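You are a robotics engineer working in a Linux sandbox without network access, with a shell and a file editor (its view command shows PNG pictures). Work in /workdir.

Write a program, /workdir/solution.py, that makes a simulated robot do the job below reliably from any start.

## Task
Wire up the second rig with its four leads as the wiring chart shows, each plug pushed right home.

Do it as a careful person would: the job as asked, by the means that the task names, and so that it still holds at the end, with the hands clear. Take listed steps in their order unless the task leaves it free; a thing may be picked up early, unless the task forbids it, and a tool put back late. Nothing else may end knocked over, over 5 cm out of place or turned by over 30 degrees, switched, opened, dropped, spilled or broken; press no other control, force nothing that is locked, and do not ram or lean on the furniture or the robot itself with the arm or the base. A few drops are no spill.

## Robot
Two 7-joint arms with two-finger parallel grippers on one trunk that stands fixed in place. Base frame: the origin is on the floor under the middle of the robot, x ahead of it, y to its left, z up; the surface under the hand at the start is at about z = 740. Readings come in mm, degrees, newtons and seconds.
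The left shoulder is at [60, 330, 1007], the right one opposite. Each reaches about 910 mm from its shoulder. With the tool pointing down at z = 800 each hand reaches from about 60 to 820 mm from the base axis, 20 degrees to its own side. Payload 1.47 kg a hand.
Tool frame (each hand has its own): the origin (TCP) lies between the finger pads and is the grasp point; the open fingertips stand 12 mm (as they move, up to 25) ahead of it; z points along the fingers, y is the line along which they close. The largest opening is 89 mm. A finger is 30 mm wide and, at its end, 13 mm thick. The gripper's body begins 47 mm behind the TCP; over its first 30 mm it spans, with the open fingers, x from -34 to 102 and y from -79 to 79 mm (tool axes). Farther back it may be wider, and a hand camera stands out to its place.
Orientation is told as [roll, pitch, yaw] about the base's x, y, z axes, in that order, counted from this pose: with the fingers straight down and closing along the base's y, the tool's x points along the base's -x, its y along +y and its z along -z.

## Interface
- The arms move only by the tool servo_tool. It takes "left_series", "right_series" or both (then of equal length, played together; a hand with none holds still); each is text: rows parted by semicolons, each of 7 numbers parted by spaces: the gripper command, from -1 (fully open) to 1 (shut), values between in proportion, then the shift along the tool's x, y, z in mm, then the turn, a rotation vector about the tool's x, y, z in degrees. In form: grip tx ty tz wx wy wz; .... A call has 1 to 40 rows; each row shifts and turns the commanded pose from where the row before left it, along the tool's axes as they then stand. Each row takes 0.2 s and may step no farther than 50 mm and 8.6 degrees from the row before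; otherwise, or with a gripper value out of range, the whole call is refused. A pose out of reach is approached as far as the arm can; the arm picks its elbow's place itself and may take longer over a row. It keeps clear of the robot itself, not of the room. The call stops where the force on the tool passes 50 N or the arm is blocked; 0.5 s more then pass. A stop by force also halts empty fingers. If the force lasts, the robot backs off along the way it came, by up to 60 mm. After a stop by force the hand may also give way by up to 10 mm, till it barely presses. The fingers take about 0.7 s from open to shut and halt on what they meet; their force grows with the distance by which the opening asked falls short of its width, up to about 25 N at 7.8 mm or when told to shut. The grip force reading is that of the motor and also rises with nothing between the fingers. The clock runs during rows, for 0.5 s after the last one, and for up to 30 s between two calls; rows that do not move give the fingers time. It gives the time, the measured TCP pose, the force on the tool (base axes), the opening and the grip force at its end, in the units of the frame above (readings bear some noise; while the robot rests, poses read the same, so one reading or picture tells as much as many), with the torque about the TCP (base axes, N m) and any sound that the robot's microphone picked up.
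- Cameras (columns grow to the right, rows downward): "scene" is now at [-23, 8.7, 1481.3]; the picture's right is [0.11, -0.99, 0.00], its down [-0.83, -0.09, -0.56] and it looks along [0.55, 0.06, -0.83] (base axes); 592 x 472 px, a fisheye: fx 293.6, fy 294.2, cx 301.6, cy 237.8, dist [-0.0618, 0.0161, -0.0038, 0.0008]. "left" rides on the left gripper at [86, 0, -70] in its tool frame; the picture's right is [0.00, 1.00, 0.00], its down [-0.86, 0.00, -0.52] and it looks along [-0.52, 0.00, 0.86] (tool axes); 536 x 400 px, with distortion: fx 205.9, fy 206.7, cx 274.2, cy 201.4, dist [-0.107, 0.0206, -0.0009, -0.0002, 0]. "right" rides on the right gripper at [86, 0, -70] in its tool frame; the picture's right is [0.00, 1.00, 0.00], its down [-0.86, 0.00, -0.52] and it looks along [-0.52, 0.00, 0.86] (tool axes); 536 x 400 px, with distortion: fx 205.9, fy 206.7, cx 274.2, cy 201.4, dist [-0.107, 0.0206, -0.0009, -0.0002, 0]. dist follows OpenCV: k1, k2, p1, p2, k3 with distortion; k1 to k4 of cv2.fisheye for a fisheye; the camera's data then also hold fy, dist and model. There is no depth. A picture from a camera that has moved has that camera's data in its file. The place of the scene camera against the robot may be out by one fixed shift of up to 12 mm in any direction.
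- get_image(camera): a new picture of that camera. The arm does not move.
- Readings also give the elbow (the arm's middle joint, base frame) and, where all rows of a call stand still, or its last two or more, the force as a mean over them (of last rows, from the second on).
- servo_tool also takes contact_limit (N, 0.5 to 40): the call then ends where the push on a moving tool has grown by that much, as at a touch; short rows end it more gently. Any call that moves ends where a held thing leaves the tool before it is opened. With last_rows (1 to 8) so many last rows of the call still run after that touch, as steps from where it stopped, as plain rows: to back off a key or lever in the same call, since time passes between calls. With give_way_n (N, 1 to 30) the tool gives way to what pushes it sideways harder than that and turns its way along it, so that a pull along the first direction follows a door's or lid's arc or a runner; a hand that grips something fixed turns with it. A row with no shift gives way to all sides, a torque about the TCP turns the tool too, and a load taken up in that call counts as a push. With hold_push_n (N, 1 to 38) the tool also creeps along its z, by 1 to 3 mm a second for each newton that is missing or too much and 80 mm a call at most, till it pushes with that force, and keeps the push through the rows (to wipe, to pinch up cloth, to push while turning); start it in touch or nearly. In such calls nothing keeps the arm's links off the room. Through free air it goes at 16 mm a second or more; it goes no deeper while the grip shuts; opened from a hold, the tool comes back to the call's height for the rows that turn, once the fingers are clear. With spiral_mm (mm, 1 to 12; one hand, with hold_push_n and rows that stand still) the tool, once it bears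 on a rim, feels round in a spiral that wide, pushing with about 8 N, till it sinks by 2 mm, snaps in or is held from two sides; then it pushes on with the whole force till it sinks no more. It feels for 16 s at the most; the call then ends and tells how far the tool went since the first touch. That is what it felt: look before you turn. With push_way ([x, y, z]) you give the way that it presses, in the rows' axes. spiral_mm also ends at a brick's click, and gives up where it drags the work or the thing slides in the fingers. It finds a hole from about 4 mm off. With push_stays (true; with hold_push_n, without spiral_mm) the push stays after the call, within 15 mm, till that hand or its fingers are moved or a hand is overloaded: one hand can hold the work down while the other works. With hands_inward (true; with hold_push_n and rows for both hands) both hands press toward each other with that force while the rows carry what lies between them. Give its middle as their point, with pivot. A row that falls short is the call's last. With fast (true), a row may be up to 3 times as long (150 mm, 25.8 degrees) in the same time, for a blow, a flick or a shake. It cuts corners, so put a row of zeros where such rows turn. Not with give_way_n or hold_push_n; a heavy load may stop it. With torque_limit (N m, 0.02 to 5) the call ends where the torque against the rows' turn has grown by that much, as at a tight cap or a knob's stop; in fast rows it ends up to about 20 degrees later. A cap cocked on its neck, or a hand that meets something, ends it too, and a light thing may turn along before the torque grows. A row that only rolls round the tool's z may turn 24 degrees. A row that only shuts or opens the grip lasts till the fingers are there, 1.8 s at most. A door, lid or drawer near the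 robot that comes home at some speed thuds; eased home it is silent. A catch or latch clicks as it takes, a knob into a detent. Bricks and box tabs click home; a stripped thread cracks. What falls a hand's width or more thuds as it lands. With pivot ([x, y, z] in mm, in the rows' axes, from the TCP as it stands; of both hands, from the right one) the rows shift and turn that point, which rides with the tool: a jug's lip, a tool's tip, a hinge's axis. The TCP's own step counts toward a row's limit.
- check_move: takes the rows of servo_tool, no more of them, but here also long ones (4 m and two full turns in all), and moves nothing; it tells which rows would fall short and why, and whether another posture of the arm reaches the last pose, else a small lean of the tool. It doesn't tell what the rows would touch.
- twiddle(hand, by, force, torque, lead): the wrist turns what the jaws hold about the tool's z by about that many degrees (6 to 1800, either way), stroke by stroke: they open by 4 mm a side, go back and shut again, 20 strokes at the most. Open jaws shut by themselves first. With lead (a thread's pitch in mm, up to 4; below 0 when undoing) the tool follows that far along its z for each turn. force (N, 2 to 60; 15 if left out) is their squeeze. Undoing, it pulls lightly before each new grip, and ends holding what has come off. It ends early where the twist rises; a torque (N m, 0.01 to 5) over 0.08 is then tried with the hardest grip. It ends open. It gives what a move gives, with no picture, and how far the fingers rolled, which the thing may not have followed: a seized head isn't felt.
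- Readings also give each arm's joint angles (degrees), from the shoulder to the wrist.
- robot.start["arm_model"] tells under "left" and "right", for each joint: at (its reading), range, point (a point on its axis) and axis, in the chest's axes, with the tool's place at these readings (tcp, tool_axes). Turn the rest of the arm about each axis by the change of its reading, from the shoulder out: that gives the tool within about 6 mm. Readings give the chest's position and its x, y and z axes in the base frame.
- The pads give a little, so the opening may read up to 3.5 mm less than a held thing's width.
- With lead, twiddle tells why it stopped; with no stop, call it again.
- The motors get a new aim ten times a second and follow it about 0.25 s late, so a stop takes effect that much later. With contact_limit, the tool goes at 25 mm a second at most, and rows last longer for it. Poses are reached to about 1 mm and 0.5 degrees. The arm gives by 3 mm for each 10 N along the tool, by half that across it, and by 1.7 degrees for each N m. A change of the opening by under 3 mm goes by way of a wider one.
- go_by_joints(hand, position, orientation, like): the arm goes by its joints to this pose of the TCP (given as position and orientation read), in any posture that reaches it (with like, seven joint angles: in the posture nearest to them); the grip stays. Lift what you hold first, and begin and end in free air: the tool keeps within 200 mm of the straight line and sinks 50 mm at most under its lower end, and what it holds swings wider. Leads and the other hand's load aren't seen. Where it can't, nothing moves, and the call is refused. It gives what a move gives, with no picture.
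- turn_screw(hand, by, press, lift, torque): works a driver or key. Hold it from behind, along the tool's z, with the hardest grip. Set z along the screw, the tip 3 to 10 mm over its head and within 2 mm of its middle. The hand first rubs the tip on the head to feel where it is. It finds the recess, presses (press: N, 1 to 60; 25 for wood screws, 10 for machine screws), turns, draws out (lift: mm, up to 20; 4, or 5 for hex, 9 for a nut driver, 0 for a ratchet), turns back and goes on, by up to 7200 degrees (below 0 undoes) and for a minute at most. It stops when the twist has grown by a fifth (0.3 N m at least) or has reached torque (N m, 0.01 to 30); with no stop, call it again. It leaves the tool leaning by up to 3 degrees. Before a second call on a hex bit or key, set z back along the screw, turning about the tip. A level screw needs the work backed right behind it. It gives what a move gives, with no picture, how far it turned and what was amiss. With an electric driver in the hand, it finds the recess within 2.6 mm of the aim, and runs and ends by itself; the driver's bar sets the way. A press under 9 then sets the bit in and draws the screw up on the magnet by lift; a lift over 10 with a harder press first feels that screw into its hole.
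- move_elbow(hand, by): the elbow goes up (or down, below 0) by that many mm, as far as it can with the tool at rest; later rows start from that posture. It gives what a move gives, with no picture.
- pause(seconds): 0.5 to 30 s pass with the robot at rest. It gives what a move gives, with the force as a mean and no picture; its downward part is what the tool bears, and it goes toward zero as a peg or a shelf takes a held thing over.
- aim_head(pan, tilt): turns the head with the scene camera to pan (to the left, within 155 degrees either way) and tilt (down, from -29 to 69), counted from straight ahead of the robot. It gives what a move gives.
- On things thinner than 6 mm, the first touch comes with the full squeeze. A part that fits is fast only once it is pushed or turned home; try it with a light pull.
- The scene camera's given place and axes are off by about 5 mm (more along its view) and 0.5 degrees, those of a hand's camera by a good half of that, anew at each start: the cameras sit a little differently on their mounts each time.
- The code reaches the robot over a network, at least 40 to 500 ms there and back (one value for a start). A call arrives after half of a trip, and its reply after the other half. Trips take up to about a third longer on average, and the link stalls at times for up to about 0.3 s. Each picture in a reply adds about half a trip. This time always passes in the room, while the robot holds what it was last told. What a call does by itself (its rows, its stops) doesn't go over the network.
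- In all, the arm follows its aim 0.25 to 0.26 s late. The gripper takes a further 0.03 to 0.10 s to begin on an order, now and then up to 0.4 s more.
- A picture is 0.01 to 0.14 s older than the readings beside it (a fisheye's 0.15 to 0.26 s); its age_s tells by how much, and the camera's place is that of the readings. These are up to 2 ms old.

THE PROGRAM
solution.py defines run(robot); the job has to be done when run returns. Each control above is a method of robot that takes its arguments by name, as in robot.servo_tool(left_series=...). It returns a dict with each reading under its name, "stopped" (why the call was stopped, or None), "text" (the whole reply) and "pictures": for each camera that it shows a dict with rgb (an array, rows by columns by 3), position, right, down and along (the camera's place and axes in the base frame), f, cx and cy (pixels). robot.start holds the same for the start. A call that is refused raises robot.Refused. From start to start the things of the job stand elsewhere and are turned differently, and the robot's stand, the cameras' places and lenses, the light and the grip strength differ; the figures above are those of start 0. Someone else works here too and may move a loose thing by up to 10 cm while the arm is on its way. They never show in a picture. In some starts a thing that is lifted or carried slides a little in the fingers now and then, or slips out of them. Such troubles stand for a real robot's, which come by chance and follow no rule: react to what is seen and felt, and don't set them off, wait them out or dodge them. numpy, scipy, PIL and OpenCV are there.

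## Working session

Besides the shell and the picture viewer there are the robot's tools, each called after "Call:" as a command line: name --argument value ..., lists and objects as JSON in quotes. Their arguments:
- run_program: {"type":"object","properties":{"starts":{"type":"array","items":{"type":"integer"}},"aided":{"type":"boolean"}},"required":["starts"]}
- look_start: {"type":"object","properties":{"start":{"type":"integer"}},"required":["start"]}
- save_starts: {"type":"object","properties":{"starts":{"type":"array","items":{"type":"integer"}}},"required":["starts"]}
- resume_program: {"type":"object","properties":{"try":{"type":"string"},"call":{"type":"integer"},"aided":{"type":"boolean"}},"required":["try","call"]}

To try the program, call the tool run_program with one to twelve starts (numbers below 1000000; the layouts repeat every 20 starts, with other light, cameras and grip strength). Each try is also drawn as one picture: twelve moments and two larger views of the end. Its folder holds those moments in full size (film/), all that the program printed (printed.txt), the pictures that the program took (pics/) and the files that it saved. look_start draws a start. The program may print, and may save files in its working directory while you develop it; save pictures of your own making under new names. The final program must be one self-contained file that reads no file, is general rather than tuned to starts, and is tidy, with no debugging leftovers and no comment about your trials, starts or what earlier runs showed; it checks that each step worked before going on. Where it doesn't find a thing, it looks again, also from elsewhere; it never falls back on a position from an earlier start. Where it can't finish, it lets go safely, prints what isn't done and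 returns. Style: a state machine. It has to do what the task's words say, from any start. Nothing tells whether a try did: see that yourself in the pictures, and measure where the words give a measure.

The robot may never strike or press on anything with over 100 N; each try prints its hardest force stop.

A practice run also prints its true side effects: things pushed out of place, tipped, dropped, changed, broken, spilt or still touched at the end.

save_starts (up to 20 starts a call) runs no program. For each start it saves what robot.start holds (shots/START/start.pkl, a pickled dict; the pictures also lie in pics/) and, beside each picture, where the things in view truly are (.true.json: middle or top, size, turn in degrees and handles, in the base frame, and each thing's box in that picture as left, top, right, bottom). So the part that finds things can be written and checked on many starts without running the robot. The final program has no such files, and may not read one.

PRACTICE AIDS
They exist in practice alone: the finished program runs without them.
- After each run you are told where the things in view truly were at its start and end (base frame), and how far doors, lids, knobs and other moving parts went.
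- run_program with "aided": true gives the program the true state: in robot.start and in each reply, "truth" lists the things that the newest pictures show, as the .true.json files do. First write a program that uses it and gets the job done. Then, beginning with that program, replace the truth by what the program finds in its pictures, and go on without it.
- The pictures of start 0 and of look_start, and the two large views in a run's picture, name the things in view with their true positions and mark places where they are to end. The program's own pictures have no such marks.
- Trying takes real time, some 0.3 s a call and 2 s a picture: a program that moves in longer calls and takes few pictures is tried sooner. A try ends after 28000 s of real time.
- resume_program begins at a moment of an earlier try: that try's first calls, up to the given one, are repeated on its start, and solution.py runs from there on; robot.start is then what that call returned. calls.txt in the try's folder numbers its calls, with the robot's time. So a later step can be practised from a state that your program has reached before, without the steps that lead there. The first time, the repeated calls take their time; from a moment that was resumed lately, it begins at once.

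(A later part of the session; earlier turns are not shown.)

```bash
cd /workdir && sed -n 480,950p solution.py
```

```text
class Seating:
    """How a plug sits in a socket: its gap to the plate and its turn from square."""
    gap: float
    yaw: float
    pitch: float

    @property
    def fault(self):
        """Above 1 if the plug is not right home."""
        return max((self.gap - SEEMING_GAP) / MOST_GAP, np.hypot(self.yaw, self.pitch) / MOST_SKEW)

    def place(self, rig, socket, points):
        """Where points on the plug are, given as ahead, left and up from the front of its body."""
        turn = Rotation.from_euler("yz", [self.pitch, rig.yaw + self.yaw], degrees=True)
        pivot = rig.sockets[socket] + (TIP_PIVOT - self.gap) * rig.inward
        return pivot + turn.apply(np.subtract(points, [TIP_PIVOT, 0, 0]))


def solids(shape):
    """The corners of a plug's body and of the sleeve behind it."""
    angles = np.radians(np.arange(0, 360, 22.5))
    ring = np.stack([0 * angles, np.cos(angles), np.sin(angles)], -1)
    section = (np.sign(ring[2::4]) if shape.flat else ring) * [0, shape.width / 2, shape.height / 2]
    back = [-shape.length, 0, 0]
    return np.vstack([section, section + back]), np.vstack([3.5 * ring + back, 2.5 * ring + back - [10, 0, 0]])


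def depth_inside(corners, cells):
    """How far each cell lies inside the outline of a convex solid, given the cells of its corners."""
    edges = ConvexHull(corners).equations
    return -(cells @ edges[:, :2].T + edges[:, 2]).max(-1)


def measure_seating(plans, rig, socket):
    """Fits a plug's outline to the three nearest views of a socket; None if no plug is in it."""
    colour, shape = COLOURS[socket], SHAPES[COLOURS[socket]]
    points = Sheet(rig.sockets[socket], -rig.inward, (15, 37), rig.left, (-24, 24), 1).points.reshape(-1, 3)
    plans = sorted(plans, key=lambda plan: np.linalg.norm(plan.eye - rig.sockets[socket]))[:3]
    inks = np.array([plan.read(plan.inks[colour], points) for plan in plans])

    def outlines(x):
        """The outline in each view for a seating, swollen by the last figure."""
        # The shaded underside hardly shows, so the outline lies a little high.
        corners = [Seating(*x[:3]).place(rig, socket, solid) + 0.6 * UP for solid in solids(shape)]
        inside = [[depth_inside(plan.cell(solid), plan.cell(points)) for solid in corners] for plan in plans]
        return ramp(np.max(inside, axis=1) + np.tanh(x[3]), -1, 1)

    def misfit(x):
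        return float(np.sum((outlines(x) - inks) ** 2))

    start = min(([gap, yaw, 0, 0] for gap in (0, 6) for yaw in range(-21, 22, 7)), key=misfit)
    simplex = start + np.vstack([np.zeros(4), np.diag([1.5, 3, 3, 0.5])])
    x = minimize(misfit, start, method="Nelder-Mead", options={"initial_simplex": simplex, "xatol": 0.05}).x
    seating, drawn = Seating(*x[:3]), outlines(x)
    plausible = -3 < seating.gap < shape.tip + 1 and abs(seating.yaw) < 35 and abs(seating.pitch) < 22
    return seating if plausible and np.sum(drawn * inks) > 0.55 * np.sum(drawn ** 2) else None


# ------------------------------------------------------------------------------------------------------------- planning

@dataclass
class Grip:
    """Where the fingers take a plug or its cable, and how wide it is there."""
    centre: np.ndarray
    yaw: float
    width: float
    cost: float

    @property
    def opening(self):
        return self.width + 11


@dataclass
class Move:
    """Takes a plug to its socket or, given a spot, only to a better place on the table."""
    hand: str
    plug: Plug
    socket: str
    grip: Grip
    tool_yaw: float
    cost: float
    spot: Plug = None


def follow_cable(plan, plug):
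    """Points 8 mm apart on the cable that leaves a plug, each with the yaw that leads back to the plug."""
    point, yaw, trail = plug.point(-plug.shape.length / 2 - 8), plug.yaw, []
    for _ in range(14):
        trail.append((point, yaw))
        turns = np.arange(-24, 25, 4)
        reaches = np.arange(3, 19, 3)[:, None]
        inks = [plan.read(plan.inks[plug.colour], point - reaches * heading(yaw + turn)[0]).mean() for turn in turns]
        if max(inks) < 0.1:
            break
        yaw += float(np.average(turns, weights=np.power(inks, 4)))
        point = point - 8 * heading(yaw)[0]
    return trail


class Clutter:
    """A map of all that is in the way of the fingers about one plug, lying or hanging over the table."""

    def __init__(self, plans, rig, plug, trail, neighbours, reach):
        self.sheet = Sheet(plug.centre, rig.inward, (-reach, reach), rig.left, (-reach, reach), 2)
        heights = np.arange(2, SOCKET_HEIGHT + 3, 4) + rig.table - plug.centre[2]
        points = self.sheet.points + heights[:, None, None, None] * UP
        least = np.full(points.shape[:-1], np.inf)
        for plan in plans:
            seen = plan.read(plan.seen, points) > 0.99
            least[seen] = np.minimum(least, plan.read(self.others(plan, plug, trail), points))[seen]
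        # Cables that hang from the sockets, and other plugs, are worse than cables that lie flat.
        hanging = ramp(-rig.before(self.sheet.points), -100, -60)
        self.map = ramp(np.where(np.isfinite(least), least, 0).max(0), 0.2, 0.4) * (1 + 3 * hanging)
        for other in neighbours:
            ends = np.round(self.sheet.cell(other.point(np.array([-0.3, 0.3]) * other.shape.length))).astype(int)
            cv2.line(self.map, ends[0, ::-1].tolist(), ends[1, ::-1].tolist(), 4, round(other.shape.width / 2))

    @staticmethod
    def others(plan, plug, trail):
        """A view's ink but for that of the plug itself and the start of its cable."""
        def stroke(points, width):
            cells = np.round(plan.sheet.cell(np.array(points))[:, ::-1]).astype(np.int32)
            return cv2.polylines(np.ones(plan.seen.shape, np.float32), [cells], False, 0, int(width))

        shape, slant = plug.shape, np.linalg.norm((plug.centre - plan.eye)[:2]) / (plan.eye - plug.centre)[2]
        body = stroke(plug.point(np.array([-0.4, 0.4]) * shape.length), shape.width + 10 + 8 * slant)
        tip = stroke(plug.point(np.array([-0.3 * shape.length, 0.5 * shape.length + shape.tip - 3])), shape.width + 2)
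        own = body * tip * stroke([plug.centre] + [point for point, _ in trail], 14)
        inks = [ink * (own if colour == plug.colour else tip if colour == "white" else np.maximum(tip, 0.4))
                for colour, ink in plan.inks.items()]
        return cv2.dilate(np.max(inks, axis=0), np.ones((3, 3)))

    def under(self, centres, yaw, opening, margin=0):
        """How many square millimetres of it the fingers would meet, those between them counted most."""
        ahead, aside = np.meshgrid(np.arange(-16 - margin, 17 + margin, 2),
                                   np.linspace(-1, 1, 31) * (opening / 2 + 14 + margin))
        weights = np.where(np.abs(aside) < opening / 2 + 6 + margin, 1, 0.25) * 2 * (aside[1, 0] - aside[0, 0])
        forward, left = heading(yaw)
        points = centres[..., None, None, :] + ahead[..., None] * forward + aside[..., None] * left
        cells = np.moveaxis(self.sheet.cell(points), -1, 0)
        return (map_coordinates(self.map, cells, order=1) * weights).sum((-2, -1))


def clear_of_boxes(rig, grip):
    """Whether the fingers, which widen upward, stay off the boxes."""
    slant = np.radians(grip.yaw - rig.yaw)
    return rig.before(grip.centre) > 17 * abs(np.cos(slant)) + (grip.opening / 2 + 30) * abs(np.sin(slant))


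def tool_yaws(hand, yaw, turn, either_way):
    """The tool's yaws for a grip from which the wrist can still make a turn."""
    for tool_yaw in wrap(yaw) + np.arange(-360, 361, 180 if either_way else 360):
        if all(WRIST_RANGE[0] <= HANDS[hand] * end <= WRIST_RANGE[1] for end in (tool_yaw, tool_yaw + turn)):
            yield tool_yaw


def far_side(colour, other):
    """To which side another lead's sockets lie if the two leads are too short to be hooked together, else 0."""
    gap = min((PANEL[theirs][0] - PANEL[ours][0] for ours in CHART[colour] for theirs in CHART[other]), key=abs)
    return np.sign(gap) if abs(gap) > 200 else 0


def polyline(*corners):
    return np.concatenate([np.linspace(start, end, 20) for start, end in zip(corners, corners[1:])])


def gap_between(first, second):
    return np.linalg.norm(first[:, None] - second, axis=-1).min()


class Forecast:
    """Foresees how the leads will lie as plugs go in, to find an order in which no cable covers a loose plug."""

    def __init__(self, rig, pairs):
        self.rig, self.pairs = rig, pairs
        self.course, self.hindrance, self.trouble = map(functools.cache, (self.course, self.hindrance, self.trouble))

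    def course(self, colour, loose):
        """Points along a lead while only some of its ends are loose: a U of the cable's length, open to the rig."""
        if len(loose) == 2:
            first, second = (self.pairs[socket] for socket in loose)
            return polyline(first.point(20), first.point(-180), second.point(-180), second.point(20))
        first, second = ([self.pairs[socket].centre] * 2 if socket in loose
                         else [self.rig.place(before, PANEL[socket][0], 6) for before in (13, 55)]
                         for socket in CHART[colour])
        half = (CABLE_LENGTH + 45 - 42 * (2 - len(loose))) / 2
        depth = np.sqrt(max(half ** 2 - np.sum((first[1] - second[1]) ** 2) / 4, 0))
        bottom, aside = (first[1] + second[1]) / 2 - 0.87 * depth * self.rig.inward, 28 * self.rig.left
        return polyline(*first, bottom + aside, bottom - aside, *second[::-1])

    def cover(self, plug, colour, loose=frozenset()):
        """How much a lead is in the way of the fingers at a plug; most where it hangs from its sockets."""
        course = self.course(colour, loose)
        nearness = np.exp(-(np.linalg.norm(course - plug.point(-7), axis=1) / 32) ** 2)
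        return np.max(nearness * np.where(self.rig.before(course) < 110, 4, 2))

    def hindrance(self, socket, colour, loose):
        """What another lead adds to the cost of a plug: by covering it, or by being dragged or hooked on its way."""
        plug = self.pairs[socket]
        way = polyline(plug.centre, self.rig.place(75, PANEL[socket][0], 6))
        crossing = np.exp(-(gap_between(self.course(colour, loose), way) / 30) ** 2)
        toll = HOOK if far_side(plug.colour, colour) else 1.5 * (len(loose) == 1)
        return 2 * np.tanh(self.cover(plug, colour, loose) / 2) + toll * crossing

    def step(self, socket, loose):
        plug, rig = self.pairs[socket], self.rig
        cost = sum(self.hindrance(socket, colour, loose & frozenset(sockets))
                   for colour, sockets in CHART.items() if colour != plug.colour)
        for twin in loose & frozenset(CHART[plug.colour]) - {socket}:
            lane, start, along = PANEL[socket][0], rig.along(plug.centre), rig.along(self.pairs[twin].centre)
            cost += 4 * np.exp(-((along - lane) / 35) ** 2) + 3 * ((along - lane) * (along - start) < 0)
        return cost

    def trouble(self, loose, first=None):
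        """The least cost of putting in all of the loose plugs, starting with any or with a given one."""
        if first:
            return self.step(first, loose) + self.trouble(loose - {first})
        return min((self.trouble(loose, socket) for socket in loose), default=0.0)

    def regret(self, socket):
        """How much more trouble is foreseen if this plug goes in next."""
        return self.trouble(frozenset(self.pairs), socket) - self.trouble(frozenset(self.pairs))

    def threatened(self, socket):
        """The other plugs that this plug's lead is foreseen to cover by the time their turn comes."""
        colour, loose = COLOURS[socket], frozenset(self.pairs) - {socket}
        while loose:
            other = min(sorted(loose), key=functools.partial(self.trouble, loose))
            if COLOURS[other] != colour and self.cover(self.pairs[other], colour, loose & frozenset(CHART[colour])) > 1:
                yield other
            loose -= {other}


class Planner:
    """Lists what can be done next with the loose plugs, the most promising moves first."""

    def __init__(self, rig, plans, pairs, tries, misses):
        self.rig, self.plans, self.pairs, self.tries, self.misses = rig, plans, pairs, tries, misses
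        self.trails = {socket: follow_cable(nearest(plans, plug), plug) for socket, plug in pairs.items()}
        self.forecast, self.clutter = Forecast(rig, pairs), {}

    def moves(self):
        """Plain insertions, then shifts of plugs that have none, then insertions that may hook leads together."""
        insertions = self.gather(self.insertions, self.pairs, 56)
        for move in insertions:
            if move.cost < DETOUR:
                yield from self.gather(self.clearances, self.forecast.threatened(move.socket), 120)
                yield move
        shifts = self.gather(self.shifts, self.pairs, 210)
        for shift in shifts:
            needless = any(move.socket == shift.socket for move in insertions) and not self.fenced(shift.socket)
            shift.cost += DETOUR + 2 * self.tries[shift.socket] + HOOK * needless
        yield from sorted(shifts + [move for move in insertions if move.cost >= DETOUR],
                          key=lambda move: move.cost)

    def gather(self, kind, sockets, reach):
        """All moves of a kind for some plugs, the cheapest first; the clutter is mapped so far around each."""
        moves = []
        for socket in sockets:
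            plug = self.pairs[socket]
            neighbours = [other for other in self.pairs.values() if other is not plug]
            self.clutter[socket] = Clutter(self.plans, self.rig, plug, self.trails[socket], neighbours, reach)
            moves += [replace(move, cost=move.cost + self.tries[socket] / 2) for move in kind(socket, plug)]
        return sorted((move for move in moves if np.isfinite(move.cost)), key=lambda move: move.cost)

    def grip(self, socket, centre, yaw, width, cost):
        grip = Grip(centre, yaw, width, cost)
        grip.cost += float(self.clutter[socket].under(centre, yaw, grip.opening)) / TOLERATED_CLUTTER
        return grip if clear_of_boxes(self.rig, grip) else replace(grip, cost=np.inf)

    def stretch(self, hand, *places):
        """A cost that grows as a hand has to reach farther from its shoulder."""
        shoulder = np.array([SHOULDER[0], HANDS[hand] * SHOULDER[1]])
        distance = max(np.linalg.norm(place[:2] - shoulder) for place in places)
        across = max(-HANDS[hand] * self.rig.along(place) for place in places)
        return distance / 1000 if distance < ARM_REACH and across < REACH_ACROSS else np.inf

    def insertions(self, socket, plug):
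        """Moves that take a plug straight to its socket; after two misses it is shifted first."""
        grips = [self.grip(socket, plug.point(plug.shape.length / 2 - GRIP_BEHIND_FRONT - back),
                           plug.yaw, plug.shape.width, back / 25) for back in (0, 3.5, 7)]
        grip = min(grips, key=lambda grip: grip.cost)
        if grip.cost > max(1, self.tries[socket] - 2) or self.misses[socket] >= 2:
            return
        cost = grip.cost + 5 * max(0.75 - plug.score, 0) + self.forecast.regret(socket) + HOOK * self.fenced(socket)
        for hand in HANDS:
            stretch = self.stretch(hand, plug.centre, self.rig.sockets[socket])
            for tool_yaw in tool_yaws(hand, plug.yaw, wrap(self.rig.yaw - plug.yaw), False):
                yield Move(hand, plug, socket, grip, tool_yaw, cost + stretch)

    def fenced(self, socket, start=None):
        """Whether a plug's way to its socket leads over a lead that it must not be hooked to."""
        plug = self.pairs[socket]
        start = plug.centre if start is None else start
        end = self.rig.place(75, PANEL[socket][0], 3)
        way = start + np.multiply.outer(np.linspace(0, 1, 200), end - start)
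        inks = [ink_at(self.plans, colour, way) for colour in CHART if far_side(plug.colour, colour)]
        return any(ink.max() > 0.5 for ink in inks)

    def lifts(self, socket, plug):
        return [self.grip(socket, plug.point(ahead), plug.yaw, plug.shape.width, abs(ahead) / 60)
                for ahead in range(-21, 22, 7)]

    def clearances(self, socket, plug):
        """Moves that lift a plug, while it still lies free, a short way out of the path of a lead that is to come."""
        grip = min(self.lifts(socket, plug), key=lambda grip: grip.cost)
        if grip.cost < 1 and self.tries[socket] < 2 and not self.fenced(socket):
            near = [replace(spot, yaw=plug.yaw) for spot in self.lifted_spots(plug)
                    if np.linalg.norm(spot.centre - plug.centre) < 65 and self.threat(spot) < 0.7]
            cost, spot = self.best_spot(socket, [spot for spot in near if self.crowding(socket, spot, 4) < 0.5])
            if spot:
                yield from self.shifts_to(socket, grip, spot, cost)

    def shifts(self, socket, plug):
        """Moves that take a plug to a clear spot, lifted by its body or dragged by its cable."""
        drags = [self.grip(socket, point, yaw, CABLE_WIDTH, 0.6 + i / 25)
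                 for i, (point, yaw) in enumerate(self.trails[socket][3:-2])]
        grips = drags if drags and self.fenced(socket) else self.lifts(socket, plug) + drags
        skipped = self.tries[socket] // 3 % max(len(grips) - 3, 1)
        lifted = self.best_spot(socket, self.lifted_spots(plug))
        for grip in sorted(grips, key=lambda grip: grip.cost)[skipped:skipped + 4]:
            dragged = grip.width == CABLE_WIDTH
            cost, spot = self.best_spot(socket, self.dragged_spots(plug, grip)) if dragged else lifted
            if spot:
                yield from self.shifts_to(socket, grip, spot, cost)

    def shifts_to(self, socket, grip, spot, cost):
        plug = self.pairs[socket]
        for hand in HANDS:
            stretch = self.stretch(hand, grip.centre, spot.centre)
            for tool_yaw in tool_yaws(hand, grip.yaw, wrap(spot.yaw - plug.yaw), True):
                yield Move(hand, plug, socket, grip, tool_yaw,
                           grip.cost + cost / 3 + stretch + abs(tool_yaw) / 900, spot)

    def lifted_spots(self, plug):
        """Where a plug may be set down pointing at the rig; not far back, whence its cable would push it."""
        centres = Sheet(plug.centre, self.rig.inward, (-135, 135), self.rig.left, (-150, 150), 15).points
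        ahead = (centres - plug.centre) @ heading(plug.yaw)[0]
        return [Plug(plug.colour, centre, self.rig.yaw) for centre in centres[ahead > -35]]

    def dragged_spots(self, plug, grip):
        """Where a plug trails to as its cable is drawn back, as far as the table and the lead's other end allow."""
        link = (plug.centre - grip.centre) * [1, 1, 0]
        length, link_yaw = np.linalg.norm(link), np.degrees(np.arctan2(link[1], link[0]))
        anchors = [self.rig.place(37, PANEL[other][0], 6) for other in CHART[plug.colour] if other not in self.pairs]
        spots = []
        for veer in range(-75, 76, 15):
            for distance in range(30, 150, 15):
                goal = grip.centre - distance * heading(link_yaw + veer)[0]
                lag = 2 * np.degrees(np.arctan(np.tan(np.radians(veer / 2)) * np.exp(-distance / length)))
                if (60 < self.rig.before(goal) < 275 and abs(self.rig.along(goal)) < 310
                        and all(np.linalg.norm(goal - anchor) < CABLE_LENGTH - length - 40 for anchor in anchors)):
                    centre = goal + length * heading(link_yaw + veer - lag)[0]
                    spots.append(Plug(plug.colour, centre, wrap(plug.yaw + veer - lag)))
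        return spots

    def threat(self, plug):
        """How much the other leads that are still to be plugged in would cover a plug."""
        pending = {other.colour for other in self.pairs.values()} - {plug.colour}
        return sum(self.forecast.cover(plug, colour) for colour in pending)

    def crowding(self, socket, spot, margin):
        return float(self.clutter[socket].under(spot.centre, spot.yaw, 28, margin)) / TOLERATED_CLUTTER

    def best_spot(self, socket, spots):
        """The cost of the spot that is easiest to take the plug from, and that spot: free, near and in line."""
        plug, rig, rated = self.pairs[socket], self.rig, []
        # A lead that is loose at both ends is kept farther from the table's edge.
        farthest = 205 if all(end in self.pairs for end in CHART[plug.colour]) else 235
        for spot in spots:
            if 55 < rig.before(spot.centre) < farthest and abs(rig.along(spot.centre)) < 290:
                cost = (self.crowding(socket, spot, 14) + 2 * self.threat(spot)
                        + np.linalg.norm(spot.centre - plug.centre) / 100 + abs(wrap(spot.yaw - rig.yaw)) / 90
                        + abs(rig.along(spot.centre) - PANEL[socket][0]) / 150)
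                rated.append((cost, spot))
        best = sorted(rated, key=lambda pair: pair[0])[:30]
        return min(((cost + 5 * self.fenced(socket, spot.centre), spot) for cost, spot in best),
                   key=lambda pair: pair[0], default=(np.inf, None))


# ------------------------------------------------------------------------------------------------------------- the arms

STILL = np.zeros(6)


class Arms:
    """Moves the hands to poses in the base frame and keeps the newest readings."""

    def __init__(self, robot):
        self.robot, self.reading, self.sounds = robot, dict(robot.start), []
        self.aim = {hand: self.pose(hand) for hand in HANDS}
        self.grip = dict.fromkeys(HANDS, -1.0)
        self.seats = {hand: np.zeros(6) for hand in HANDS}

    def pose(self, hand):
        roll, pitch, yaw = self.reading[f"{hand}_orientation"]
        return np.array(self.reading[f"{hand}_position"], float), attitude(yaw, pitch, roll)

    def yaw(self, hand):
        """The hand's yaw, counted on through the half turn on the side to which its wrist turns far."""
        middle = HANDS[hand] * np.mean(WRIST_RANGE)
        return middle + wrap(self.reading[f"{hand}_orientation"][2] - middle)

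    def opening(self, hand):
        return self.reading[f"{hand}_gripper_width"]

    def force(self, hand):
        return np.array(self.reading[f"{hand}_contact_force"], float)

    def call(self, control, **arguments):
        """Calls one of the robot's controls and notes what was heard meanwhile; a refusal is a setback."""
        try:
            reply = control(**arguments)
        except self.robot.Refused as refusal:
            raise Setback(f"a call was refused: {refusal}") from refusal
        self.sounds += [line for line in reply["text"].splitlines() if line.startswith("heard")]
        return reply

    def heard(self, sound):
        return any(sound in line for line in self.sounds)

    def forget(self, sound):
        self.sounds = [line.replace(sound, "") for line in self.sounds]

    def look(self, hand):
        picture = self.call(self.robot.get_image, camera=hand)["pictures"][hand]
        return View(picture, *self.pose(hand), self.opening(hand), self.seats[hand])

    def set_opening(self, hand, opening):
        """Sets the opening that the next rows ask for; 0 squeezes."""
        self.grip[hand] = float(np.interp(opening, [0, 10.7, 17.8, 30.7, 44.9, 89], [1, 0.75, 0.6, 0.3, 0, -1]))

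    def series(self, hand, rows):
        return {f"{hand}_series": ";".join(" ".join(f"{v:.3f}" for v in (self.grip[hand], *row)) for row in rows)}

    def play(self, hand, rows, **options):
        """Plays rows, in as many calls as it takes; tells why it was stopped."""
        for first in range(0, len(rows), 40):
            reply = self.call(self.robot.servo_tool, **self.series(hand, rows[first:first + 40]), **options)
            self.reading.update(reply)
            if reply["stopped"]:
                self.aim[hand] = self.pose(hand)
                return reply["stopped"]
        return None

    def work_fingers(self, hand, opening):
        self.set_opening(hand, opening)
        self.play(hand, [STILL] * 3)

    def rows_to(self, hand, poses, speed, turn_speed=35):
        """Rows that lead through the poses, each leg eased in and out."""
        (position, tool), rows = self.aim[hand], []
        for goal, goal_tool in poses:
            shift, turn = goal - position, Rotation.from_matrix(tool.T @ goal_tool).as_rotvec(degrees=True)
            count = int(max(np.linalg.norm(shift) / speed, np.linalg.norm(turn) / turn_speed) / 0.2 * 1.3) + 1
            weights = np.minimum(np.minimum(np.arange(count), np.arange(count)[::-1]) + 0.7, max(count / 5, 0.7))
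            for share in weights / weights.sum():
                rows.append(np.concatenate([share * shift @ tool, share * turn]))
                tool = tool @ Rotation.from_rotvec(share * turn, degrees=True).as_matrix()
            position = goal
        return rows

    def move(self, hand, poses, speed=200, **options):
        """Takes a hand through a list of (position, tool) poses; to be stopped or to fall short is a setback."""
        stopped = self.play(hand, self.rows_to(hand, poses, speed) + [STILL], **options)
        if stopped:
            raise Setback(f"a move was stopped: {stopped}")
        (goal, goal_tool), (position, tool) = poses[-1], self.pose(hand)
        slant = Rotation.from_matrix(goal_tool.T @ tool).as_rotvec(degrees=True)
        if np.linalg.norm(position - goal) > 8 or np.linalg.norm(slant) > 4:
```

```bash
cd /workdir && sed -n 950,1413p solution.py
```

```text
        if np.linalg.norm(position - goal) > 8 or np.linalg.norm(slant) > 4:
            self.aim[hand] = position, tool
            raise Setback(f"the {hand} hand fell short of its pose")
        # Where the hand comes to rest tells, with some scatter, where it is really aimed.
        self.aim[hand] = (goal + position) / 2, goal_tool @ Rotation.from_rotvec(slant / 2, degrees=True).as_matrix()

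    def go(self, hand, position, tool, speed=200):
        self.move(hand, [(position, tool)], speed)

    def twisted(self, hand):
        """Whether an arm is far from the posture in which it reaches all over the bench."""
        joints = self.reading[f"{hand}_joint angles"]
        return joints[1] < 10 or np.abs(np.subtract(joints, POSTURE))[:5].max() > 140

    def untwist(self, hand, position):
        """Takes an arm by its joints to that posture, with the fingers down at a place in free air."""
        self.reading.update(self.call(self.robot.go_by_joints, hand=hand, position=position.tolist(),
                                      orientation=[0, 0, 0], like=POSTURE))
        self.aim[hand] = self.pose(hand)

    def creep(self, hand, position, tool, run_up):
        """Comes to a pose in short steps along a run-up, so that the joints' friction is allowed for."""
        for share in (1, 0.7, 0.45, 0.2, 0):
            self.go(hand, position - share * run_up, tool, 60)

    def feel(self, hand, shift, limit, step=3):
        """Shifts a hand slowly until the push on it has grown by the limit; tells whether it touched."""
        position, tool = self.aim[hand]
        count = int(np.linalg.norm(shift) / step) + 1
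        rows = [np.concatenate([shift @ tool / count, np.zeros(3)])] * count
        touched = self.play(hand, rows + [STILL], contact_limit=limit) is not None
        share = (self.pose(hand)[0] - position) @ shift / (shift @ shift) if touched else 1
        self.aim[hand] = position + share * shift, tool
        return touched

    def push(self, hand, way, force, **options):
        """Pushes along a direction; the hand is then aimed beyond its place by as much as the arm gives."""
        position, tool = self.aim[hand]
        self.play(hand, [STILL] * 8, hold_push_n=force, push_way=np.round(way @ tool, 3).tolist(), **options)
        if "spiral_mm" in options:
            position, tool = self.pose(hand)
        self.aim[hand] = position + way * ((self.pose(hand)[0] - position - self.force(hand) / STIFFNESS) @ way), tool

    def reaches(self, hand, poses):
        (position, tool), rows = self.aim[hand], []
        for goal, goal_tool in poses:
            turn = Rotation.from_matrix(tool.T @ goal_tool).as_rotvec(degrees=True)
            rows.append(np.concatenate([(goal - position) @ tool, turn]))
            position, tool = goal, goal_tool
        return "short" not in self.call(self.robot.check_move, **self.series(hand, rows))["text"]


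# -------------------------------------------------------------------------------------------------------------- the job

# Where the left hand looks from; the right hand mirrors it.
# For the rig: x, y, z and pitch.
SEARCH_POSES = [(470, 180, 1020, -15), (400, 260, 1080, -15), (360, 130, 1060, -5)]
# For the sockets: the place along the front that is looked at, yaw, pitch, roll and distance.
SURVEY_POSES = [(150, 0, -30, 0, 200), (50, 0, -25, 22, 185), (150, 32, -25, 0, 175),
                (150, 0, -5, 0, 190), (150, -32, -25, 0, 175), (215, 0, -25, -22, 185)]
# For the table: before the front, along it and over the table.
TABLE_POSES = [(125, 145, 230), (215, 230, 200), (90, 250, 170), (200, 125, 170), (80, 125, 160)]
# For the plugs in their sockets: along the front.
SOCKET_VANTAGES = [315, 225, 135, 45]
REST_POSE = (190, 400, 230)
OPENING_POSE = (400, 380, 1050)
CAMERA = np.array([86.0, 0, -70])
TRAVEL_HEIGHT, CLEAR_HEIGHT = 105, 220


def nearer_hand(place):
    return "left" if place[1] > 0 else "right"


class Job:
    """The state machine: each state is a method that does one step and returns the next state."""

    def __init__(self, robot):
        self.arms, self.rig, self.surveyed = Arms(robot), None, False
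        self.seated, self.askew, self.doubt = set(), {}, False
        # By socket: how often its plug was picked up, was lost since it was last shifted, and was pressed again.
        self.tries, self.misses, self.presses = Counter(), Counter(), Counter()
        self.plans, self.vantages, self.rounds = [], 0, 0
        self.move = self.pickup = self.in_hand = None

    def run(self):
        state = self.prepare
        while state:
            try:
                state = state()
            except Setback as setback:
                print(f"Setback: {setback}.")
                state = self.recover

    # Finding the rig

    def prepare(self):
        """Brings both arms into their working posture, high over the table."""
        for hand in sorted(HANDS, key=lambda hand: -abs(self.arms.pose(hand)[0][1])):
            with suppress(Setback):
                self.arms.untwist(hand, np.multiply(OPENING_POSE, [1, HANDS[hand], 1]))
        return self.locate

    def locate(self):
        """Looks for the row of boxes, from other places too if it does not show."""
        views = []
        for x, y, z, pitch in SEARCH_POSES:
            for hand, side in HANDS.items():
                self.arms.go(hand, np.array([x, side * y, z], float), attitude(0, pitch))
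                views.append(self.arms.look(hand))
            self.rig = find_rig(views[-2:]) or find_rig(views)
            if self.rig:
                return self.survey
        raise Setback("the rig was not found")

    def survey(self):
        """Measures the sockets and the cameras' seats from several sides with each hand."""
        views = []
        for hand, side in HANDS.items():
            self.rest_other(hand)
            for along, yaw, pitch, roll, distance in SURVEY_POSES:
                tool = attitude(self.rig.yaw + side * yaw, pitch, side * roll)
                to_target = CAMERA + distance * np.array([-0.48, 0, 0.88])
                self.arms.go(hand, self.rig.place(0, side * along, SOCKET_HEIGHT) - tool @ to_target, tool)
                views.append((hand, self.arms.look(hand)))
                if len(views) == 1:
                    self.rig, _ = measure_rig(self.rig, views, dict(self.arms.seats), 20)
        for slack in (8, 3):
            self.rig, support = measure_rig(self.rig, views, self.arms.seats, slack)
        if min(support[socket] for socket in COLOURS) < 2:
            raise Setback("not every socket was seen")
        self.surveyed = True
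        return self.inspect

    # Deciding

    def inspect(self):
        """Maps the table afresh; the sockets are examined when all are filled or a plug may have come loose."""
        self.rounds += 1
        self.plans, self.vantages, self.move = [], 0, None
        if self.rounds > MOST_ROUNDS:
            return self.finish
        if self.doubt or self.arms.heard("pop") or len(self.seated) == len(COLOURS):
            return self.examine
        self.look_at_table()
        return self.choose if all(map(self.occupied, self.seated)) else self.examine

    def examine(self):
        """Looks down on every socket from close by, to tell which hold a plug and whether that is right home."""
        plans = []
        for hand, side in HANDS.items():
            self.arms.set_opening(hand, 89)
            for along in SOCKET_VANTAGES:
                self.travel(hand, self.rig.place(-25, side * along, TRAVEL_HEIGHT), self.rig.yaw)
                plans.append(Plan(self.arms.look(hand), self.rig, SOCKET_HEIGHT, reach=200))
        self.arms.forget("pop")
        seatings = {socket: measure_seating(plans, self.rig, socket) for socket in COLOURS}
        self.seated, self.doubt = {socket for socket in COLOURS if seatings[socket]}, False
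        # A plug that has been pressed again needs a plainer fault to be pressed once more.
        self.askew = {socket: seatings[socket] for socket in sorted(self.seated)
                      if seatings[socket].fault > min(1 + self.presses[socket] / 2, 2)}
        if self.askew:
            return self.regrip
        if len(self.seated) == len(COLOURS):
            return self.finish
        self.plans, self.vantages = [], 0
        self.look_at_table()
        return self.choose

    def choose(self):
        """Picks the next move; its plug is looked at closely before it is gripped."""
        for move in Planner(self.rig, self.plans, self.loose_plugs(), self.tries, self.misses).moves():
            self.rest_other(move.hand)
            if self.arms.reaches(move.hand, self.route(move)):
                self.move = move
                return self.grip if nearest(self.plans, move.plug).distance(move.plug) < 205 else self.peer
        if self.vantages == len(TABLE_POSES):
            self.rounds, self.doubt = self.rounds + 10, True
            return self.inspect
        self.look_at_table()
        return self.choose

    def peer(self):
        """Looks at the chosen plug from close by."""
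        move = self.move
        self.travel(move.hand, self.close_up_position(move), move.tool_yaw)
        self.plans.append(Plan(self.arms.look(move.hand), self.rig, reach=200))
        seen = self.plans[-1].fit(move.plug, [0])
        if len(self.plans) > 24 or (seen.score < LEAST_MATCH and move.plug.score > 0.7):
            raise Setback(f"the {move.plug.colour} plug is not where it was seen")
        return self.choose

    # Handling a plug

    def grip(self):
        """Lowers the fingers about the plug or its cable, and shuts them."""
        arms, move = self.arms, self.move
        hand, grip, tool = move.hand, move.grip, attitude(move.tool_yaw)
        position = self.grip_position(move)
        self.tries[move.socket] += 1
        arms.set_opening(hand, grip.opening)
        self.travel(hand, position + 44 * UP, move.tool_yaw)
        for height in (38, 33):
            arms.go(hand, position + height * UP, tool, 60)
        if arms.feel(hand, -30 * UP, 4):
            raise Setback("the fingers came down on something")
        for height in (1.5, 0):
            arms.go(hand, position + height * UP, tool, 60)
        arms.work_fingers(hand, 0)
        self.pickup = arms.pose(hand)
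        if move.spot:
            if grip.width > CABLE_WIDTH and arms.opening(hand) < 1:
                raise Setback(f"the fingers missed the {move.plug.colour} plug")
            return self.shift
        position, tool = self.pickup
        axis = move.plug.centre * [1, 1, 0] + (self.rig.table + move.plug.shape.height / 2) * UP
        self.in_hand = (axis - position) @ tool * [1, 0, 1]
        return self.carry

    def shift(self):
        """Moves the plug to its clear spot, low over the table, and lets go."""
        arms, move = self.arms, self.move
        position, _ = self.spot_pose(move)
        arms.move(move.hand, self.shift_path(move), 80, contact_limit=MOST_TENSION)
        arms.feel(move.hand, position + 1.5 * UP - arms.aim[move.hand][0], 3)
        self.let_go(move.hand)
        self.misses[move.socket] = 0
        return self.inspect

    def carry(self):
        """Brings the plug before its socket, over the other leads, and checks that it is still held."""
        self.check_width()
        self.arms.move(self.move.hand, self.carry_path(self.move), 100, contact_limit=MOST_TENSION)
        self.check_width()
        return self.insert

    def insert(self):
        """Leads the tip into the socket, feeling for the hole if it meets the rim."""
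        arms, rig, hand, shape = self.arms, self.rig, self.move.hand, self.move.plug.shape
        arms.forget("snap")
        arms.creep(hand, self.home() - (shape.tip + 3) * rig.inward, attitude(rig.yaw), 14 * rig.inward)
        for force, options in ((PUSH / 2, {}), (PUSH - 4, {"spiral_mm": 7})):
            arms.push(hand, rig.inward, force, **options)
            if arms.heard("snap") or self.gap() < ENTERED_GAP:
                return self.press
        raise Setback(f"the plug did not enter {self.move.socket}")

    def press(self):
        """Pushes the plug home, where it should snap in."""
        arms, hand, socket = self.arms, self.move.hand, self.move.socket
        arms.push(hand, self.rig.inward, PUSH + 2 * min(self.presses[socket], 3))
        self.seated.add(socket)
        self.askew.pop(socket, None)
        self.doubt |= not arms.heard("snap")
        self.let_go(hand)
        return self.regrip if self.askew else self.inspect

    def regrip(self):
        """Takes hold of a plug that is in its socket but not right home, and sets it square."""
        arms, rig = self.arms, self.rig
        socket, seating = min(self.askew.items(), key=lambda item: self.presses[item[0]])
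        self.presses[socket] += 1
        self.doubt = True
        shape, hand = SHAPES[COLOURS[socket]], nearer_hand(rig.sockets[socket])
        # The hand never leans toward the boxes, neither as it grips nor when the plug is level.
        lean, level = attitude(rig.yaw, min(seating.pitch, 0)), attitude(rig.yaw, -max(seating.pitch, 0))
        hold = [-GRIP_BEHIND_FRONT - 1, 0, fingertip(shape.width) - 6]
        over, lined_up, square = (replace(seating, **change).place(rig, socket, hold)
                                  for change in ({}, {"yaw": 0}, {"yaw": 0, "pitch": 0}))
        grip = Grip(over, rig.yaw, shape.width + abs(seating.yaw) / 2, 0)
        self.move = Move(hand, Plug(COLOURS[socket], over, rig.yaw), socket, grip, rig.yaw, 0)
        arms.set_opening(hand, grip.opening)
        self.travel(hand, over + 45 * UP - 10 * rig.inward, rig.yaw)
        for height in (26, 20):
            arms.go(hand, over + height * UP - 2 * rig.inward, lean, 60)
        if arms.feel(hand, -20 * UP, 3):
            raise Setback("the fingers came down on something")
        arms.go(hand, lined_up, lean, 20)
        arms.work_fingers(hand, 0)
        self.check_width()
        arms.go(hand, square, level, 20)
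        return self.press

    def recover(self):
        """Puts down whatever is held, gets the hands clear and starts over."""
        self.rounds += 1
        if self.move:
            self.misses[self.move.socket] += 1
        try:
            if self.pickup:
                self.put_down(self.move.hand)
            elif self.move:
                self.let_go(self.move.hand)
        except Setback as setback:
            print(f"Setback: {setback}.")
            self.arms.work_fingers(self.move.hand, 35)
        self.move = self.pickup = None
        if self.rounds > (MOST_ROUNDS if self.surveyed else 3):
            return self.finish
        return self.withdraw if self.surveyed else self.prepare

    def withdraw(self):
        for hand in self.hands_inner_first():
            self.rest(hand)
        return self.inspect

    def finish(self):
        """Takes the hands away and tells what is not done."""
        for hand in self.hands_inner_first() if self.rig else ():
            with suppress(Setback):
                self.rest(hand)
        missing = [f"{colour} lead in {socket}" for socket, colour in COLOURS.items()
                   if socket not in self.seated or socket in self.askew]
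        print(f"Not done: {', '.join(missing)}." if missing else "All four leads are plugged in.")

    # Looking

    def look_at_table(self):
        """Adds both hands' views from the next vantage."""
        before, along, height = TABLE_POSES[self.vantages]
        self.vantages += 1
        for hand in self.hands_inner_first():
            self.arms.set_opening(hand, 89)
            if self.arms.twisted(hand):
                self.rest(hand)
            self.arms.move(hand, self.path(hand, self.rig.place(before, HANDS[hand] * along, height), self.rig.yaw))
        self.plans += [Plan(self.arms.look(hand), self.rig) for hand in HANDS]

    def close_up_position(self, move):
        return move.plug.point(25) * [1, 1, 0] + (self.rig.table + TRAVEL_HEIGHT) * UP

    def occupied(self, socket):
        """Whether a plug of the right colour seems to stand straight out of a socket."""
        plug = Plug(COLOURS[socket], self.rig.sockets[socket] - 25 * self.rig.inward, self.rig.yaw)
        plan = nearest(self.plans, plug)
        return plan.read(plan.inks[plug.colour], plug.point(np.arange(-12, 5))).mean() > 0.5

    def loose_plugs(self):
        """The plugs on the table, by socket; a lead's left plug is for its left socket."""
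        pairs = {}
        for colour, sockets in CHART.items():
            taken = [self.rig.sockets[socket] for socket in sockets if socket in self.seated]
            free = [socket for socket in sockets if socket not in self.seated]
            plugs = [plug for plug in find_plugs(self.plans, colour)
                     if not any(self.hides(plug, place) for place in taken)] if free else []
            plugs = sorted(plugs[:len(free)], key=lambda plug: -self.rig.along(plug.centre))
            if len(plugs) == len(free) or self.vantages > 1:
                pairs.update(zip(free, plugs))
        return pairs

    def hides(self, plug, socket):
        """Whether what seems to be a plug on the table is the plug in a socket, or its cable."""
        eye = nearest(self.plans, plug).eye
        raised = eye + (plug.centre - eye) * (socket[2] - eye[2]) / (plug.centre[2] - eye[2])
        return self.rig.before(raised) < 55 and abs((raised - socket) @ self.rig.left) < 9

    # Feeling

    def check_width(self):
        plug = self.move.plug
        if abs(self.arms.opening(self.move.hand) - plug.shape.width) > 2:
            raise Setback(f"the fingers do not hold the {plug.colour} plug by its sides")

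    def home(self):
        """Where the TCP is when the plug in the hand is home."""
        front = self.rig.sockets[self.move.socket] - self.move.plug.shape.length / 2 * self.rig.inward
        return front - attitude(self.rig.yaw) @ self.in_hand

    def gap(self):
        return (self.home() - self.arms.pose(self.move.hand)[0]) @ self.rig.inward

    # Moving

    def path(self, hand, position, yaw):
        """The way to a pose with the fingers down: up, across and down again."""
        start, tool = self.arms.aim[hand]
        level = self.rig.table + TRAVEL_HEIGHT
        first, last = (place + max(level - place[2], 0) * UP for place in (start, position))
        halfway = attitude((self.arms.yaw(hand) + yaw) / 2)
        turning = [((first + last) / 2, halfway)] if abs(self.arms.yaw(hand) - yaw) > 120 else []
        return [(first, tool), *turning, (last, attitude(yaw)), (position, attitude(yaw))]

    def hands_inner_first(self):
        return sorted(HANDS, key=lambda hand: HANDS[hand] * self.rig.along(self.arms.pose(hand)[0]))

    def travel(self, hand, position, yaw):
        self.rest_other(hand)
        self.arms.move(hand, self.path(hand, position, yaw))

    def rest(self, hand):
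        """Takes a hand out to its own side; by its joints, from high up, if the arm is twisted or stuck."""
        arms, (before, along, height) = self.arms, REST_POSE
        place = self.rig.place(before, HANDS[hand] * along, height)
        if np.linalg.norm(arms.pose(hand)[0] - place) > 20:
            with suppress(Setback):
                arms.move(hand, self.path(hand, place, self.rig.yaw))
        position, tool = arms.aim[hand]
        if arms.twisted(hand) or np.linalg.norm(position - place) > 20:
            arms.go(hand, position * [1, 1, 0] + place[2] * UP, tool)
            arms.untwist(hand, place)

    def rest_other(self, hand):
        self.rest(next(other for other in HANDS if other != hand))

    def grip_position(self, move):
        clearance = 1 if move.grip.width == CABLE_WIDTH else 2.5
        return move.grip.centre * [1, 1, 0] + (self.rig.table + clearance + fingertip(move.grip.width)) * UP

    def lift_path(self, move, height):
        """Up from the grip, and back from the boxes far enough to turn."""
        lifted, tool = self.grip_position(move) + height * UP, attitude(move.tool_yaw)
        return [(lifted, tool), (lifted - max(65 - self.rig.before(lifted), 0) * self.rig.inward, tool)]

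    def carry_path(self, move):
        path = self.lift_path(move, 42)
        staging = self.rig.sockets[move.socket] * [1, 1, 0] - 75 * self.rig.inward + path[0][0][2] * UP
        return path + [(staging, attitude(self.rig.yaw))]

    def spot_pose(self, move):
        turn = wrap(move.spot.yaw - move.plug.yaw)
        offset = Rotation.from_euler("z", turn, degrees=True).apply(self.grip_position(move) - move.plug.centre)
        return move.spot.centre + offset, attitude(move.tool_yaw + turn)

    def shift_path(self, move):
        position, tool = self.spot_pose(move)
        height = 14 if move.grip.width == CABLE_WIDTH else 40
        return self.lift_path(move, height) + [(position + height * UP, tool)]

    def route(self, move):
        """All the poses that a move leads through."""
        route = self.path(move.hand, self.close_up_position(move), move.tool_yaw)
        route.append((self.grip_position(move), attitude(move.tool_yaw)))
        if move.spot:
            return route + self.shift_path(move)
        return route + self.carry_path(move) + [(self.rig.sockets[move.socket] + 22 * UP, attitude(self.rig.yaw))]

    def put_down(self, hand):
        position, tool = self.arms.aim[hand]
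        if position[2] > self.pickup[0][2] + 5 and self.arms.opening(hand) > 0.8:
            position = position - max(90 - self.rig.before(position), 0) * self.rig.inward
            self.arms.go(hand, position, tool, 60)
            self.arms.feel(hand, (self.pickup[0][2] + 1 - position[2]) * UP, 3)
        self.let_go(hand)

    def let_go(self, hand):
        """Opens the fingers a little and draws them up; a cable that hangs on them is given slack to fall off."""
        arms, rig = self.arms, self.rig
        arms.work_fingers(hand, max(arms.opening(hand) + 10, self.move.grip.opening))
        self.pickup = None
        position, tool = arms.pose(hand)[0], arms.aim[hand][1]
        position = position - np.clip(30 - rig.before(position), 0, 8) * rig.inward
        arms.move(hand, [(position + 4 * UP, tool), (position + 30 * UP, tool)], 100)
        for _ in range(4):
            if not arms.feel(hand, (rig.table + CLEAR_HEIGHT - arms.aim[hand][0][2]) * UP, 2.5, step=5):
                return
            pull = arms.force(hand) * [1, 1, 0]
            position = arms.aim[hand][0] + 50 * pull / max(np.linalg.norm(pull), 1)
            position[2] = max(position[2] - 40, rig.table + TRAVEL_HEIGHT)
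            arms.go(hand, position, tool, 100)
            arms.work_fingers(hand, 89)


def run(robot):
    Job(robot).run()
```

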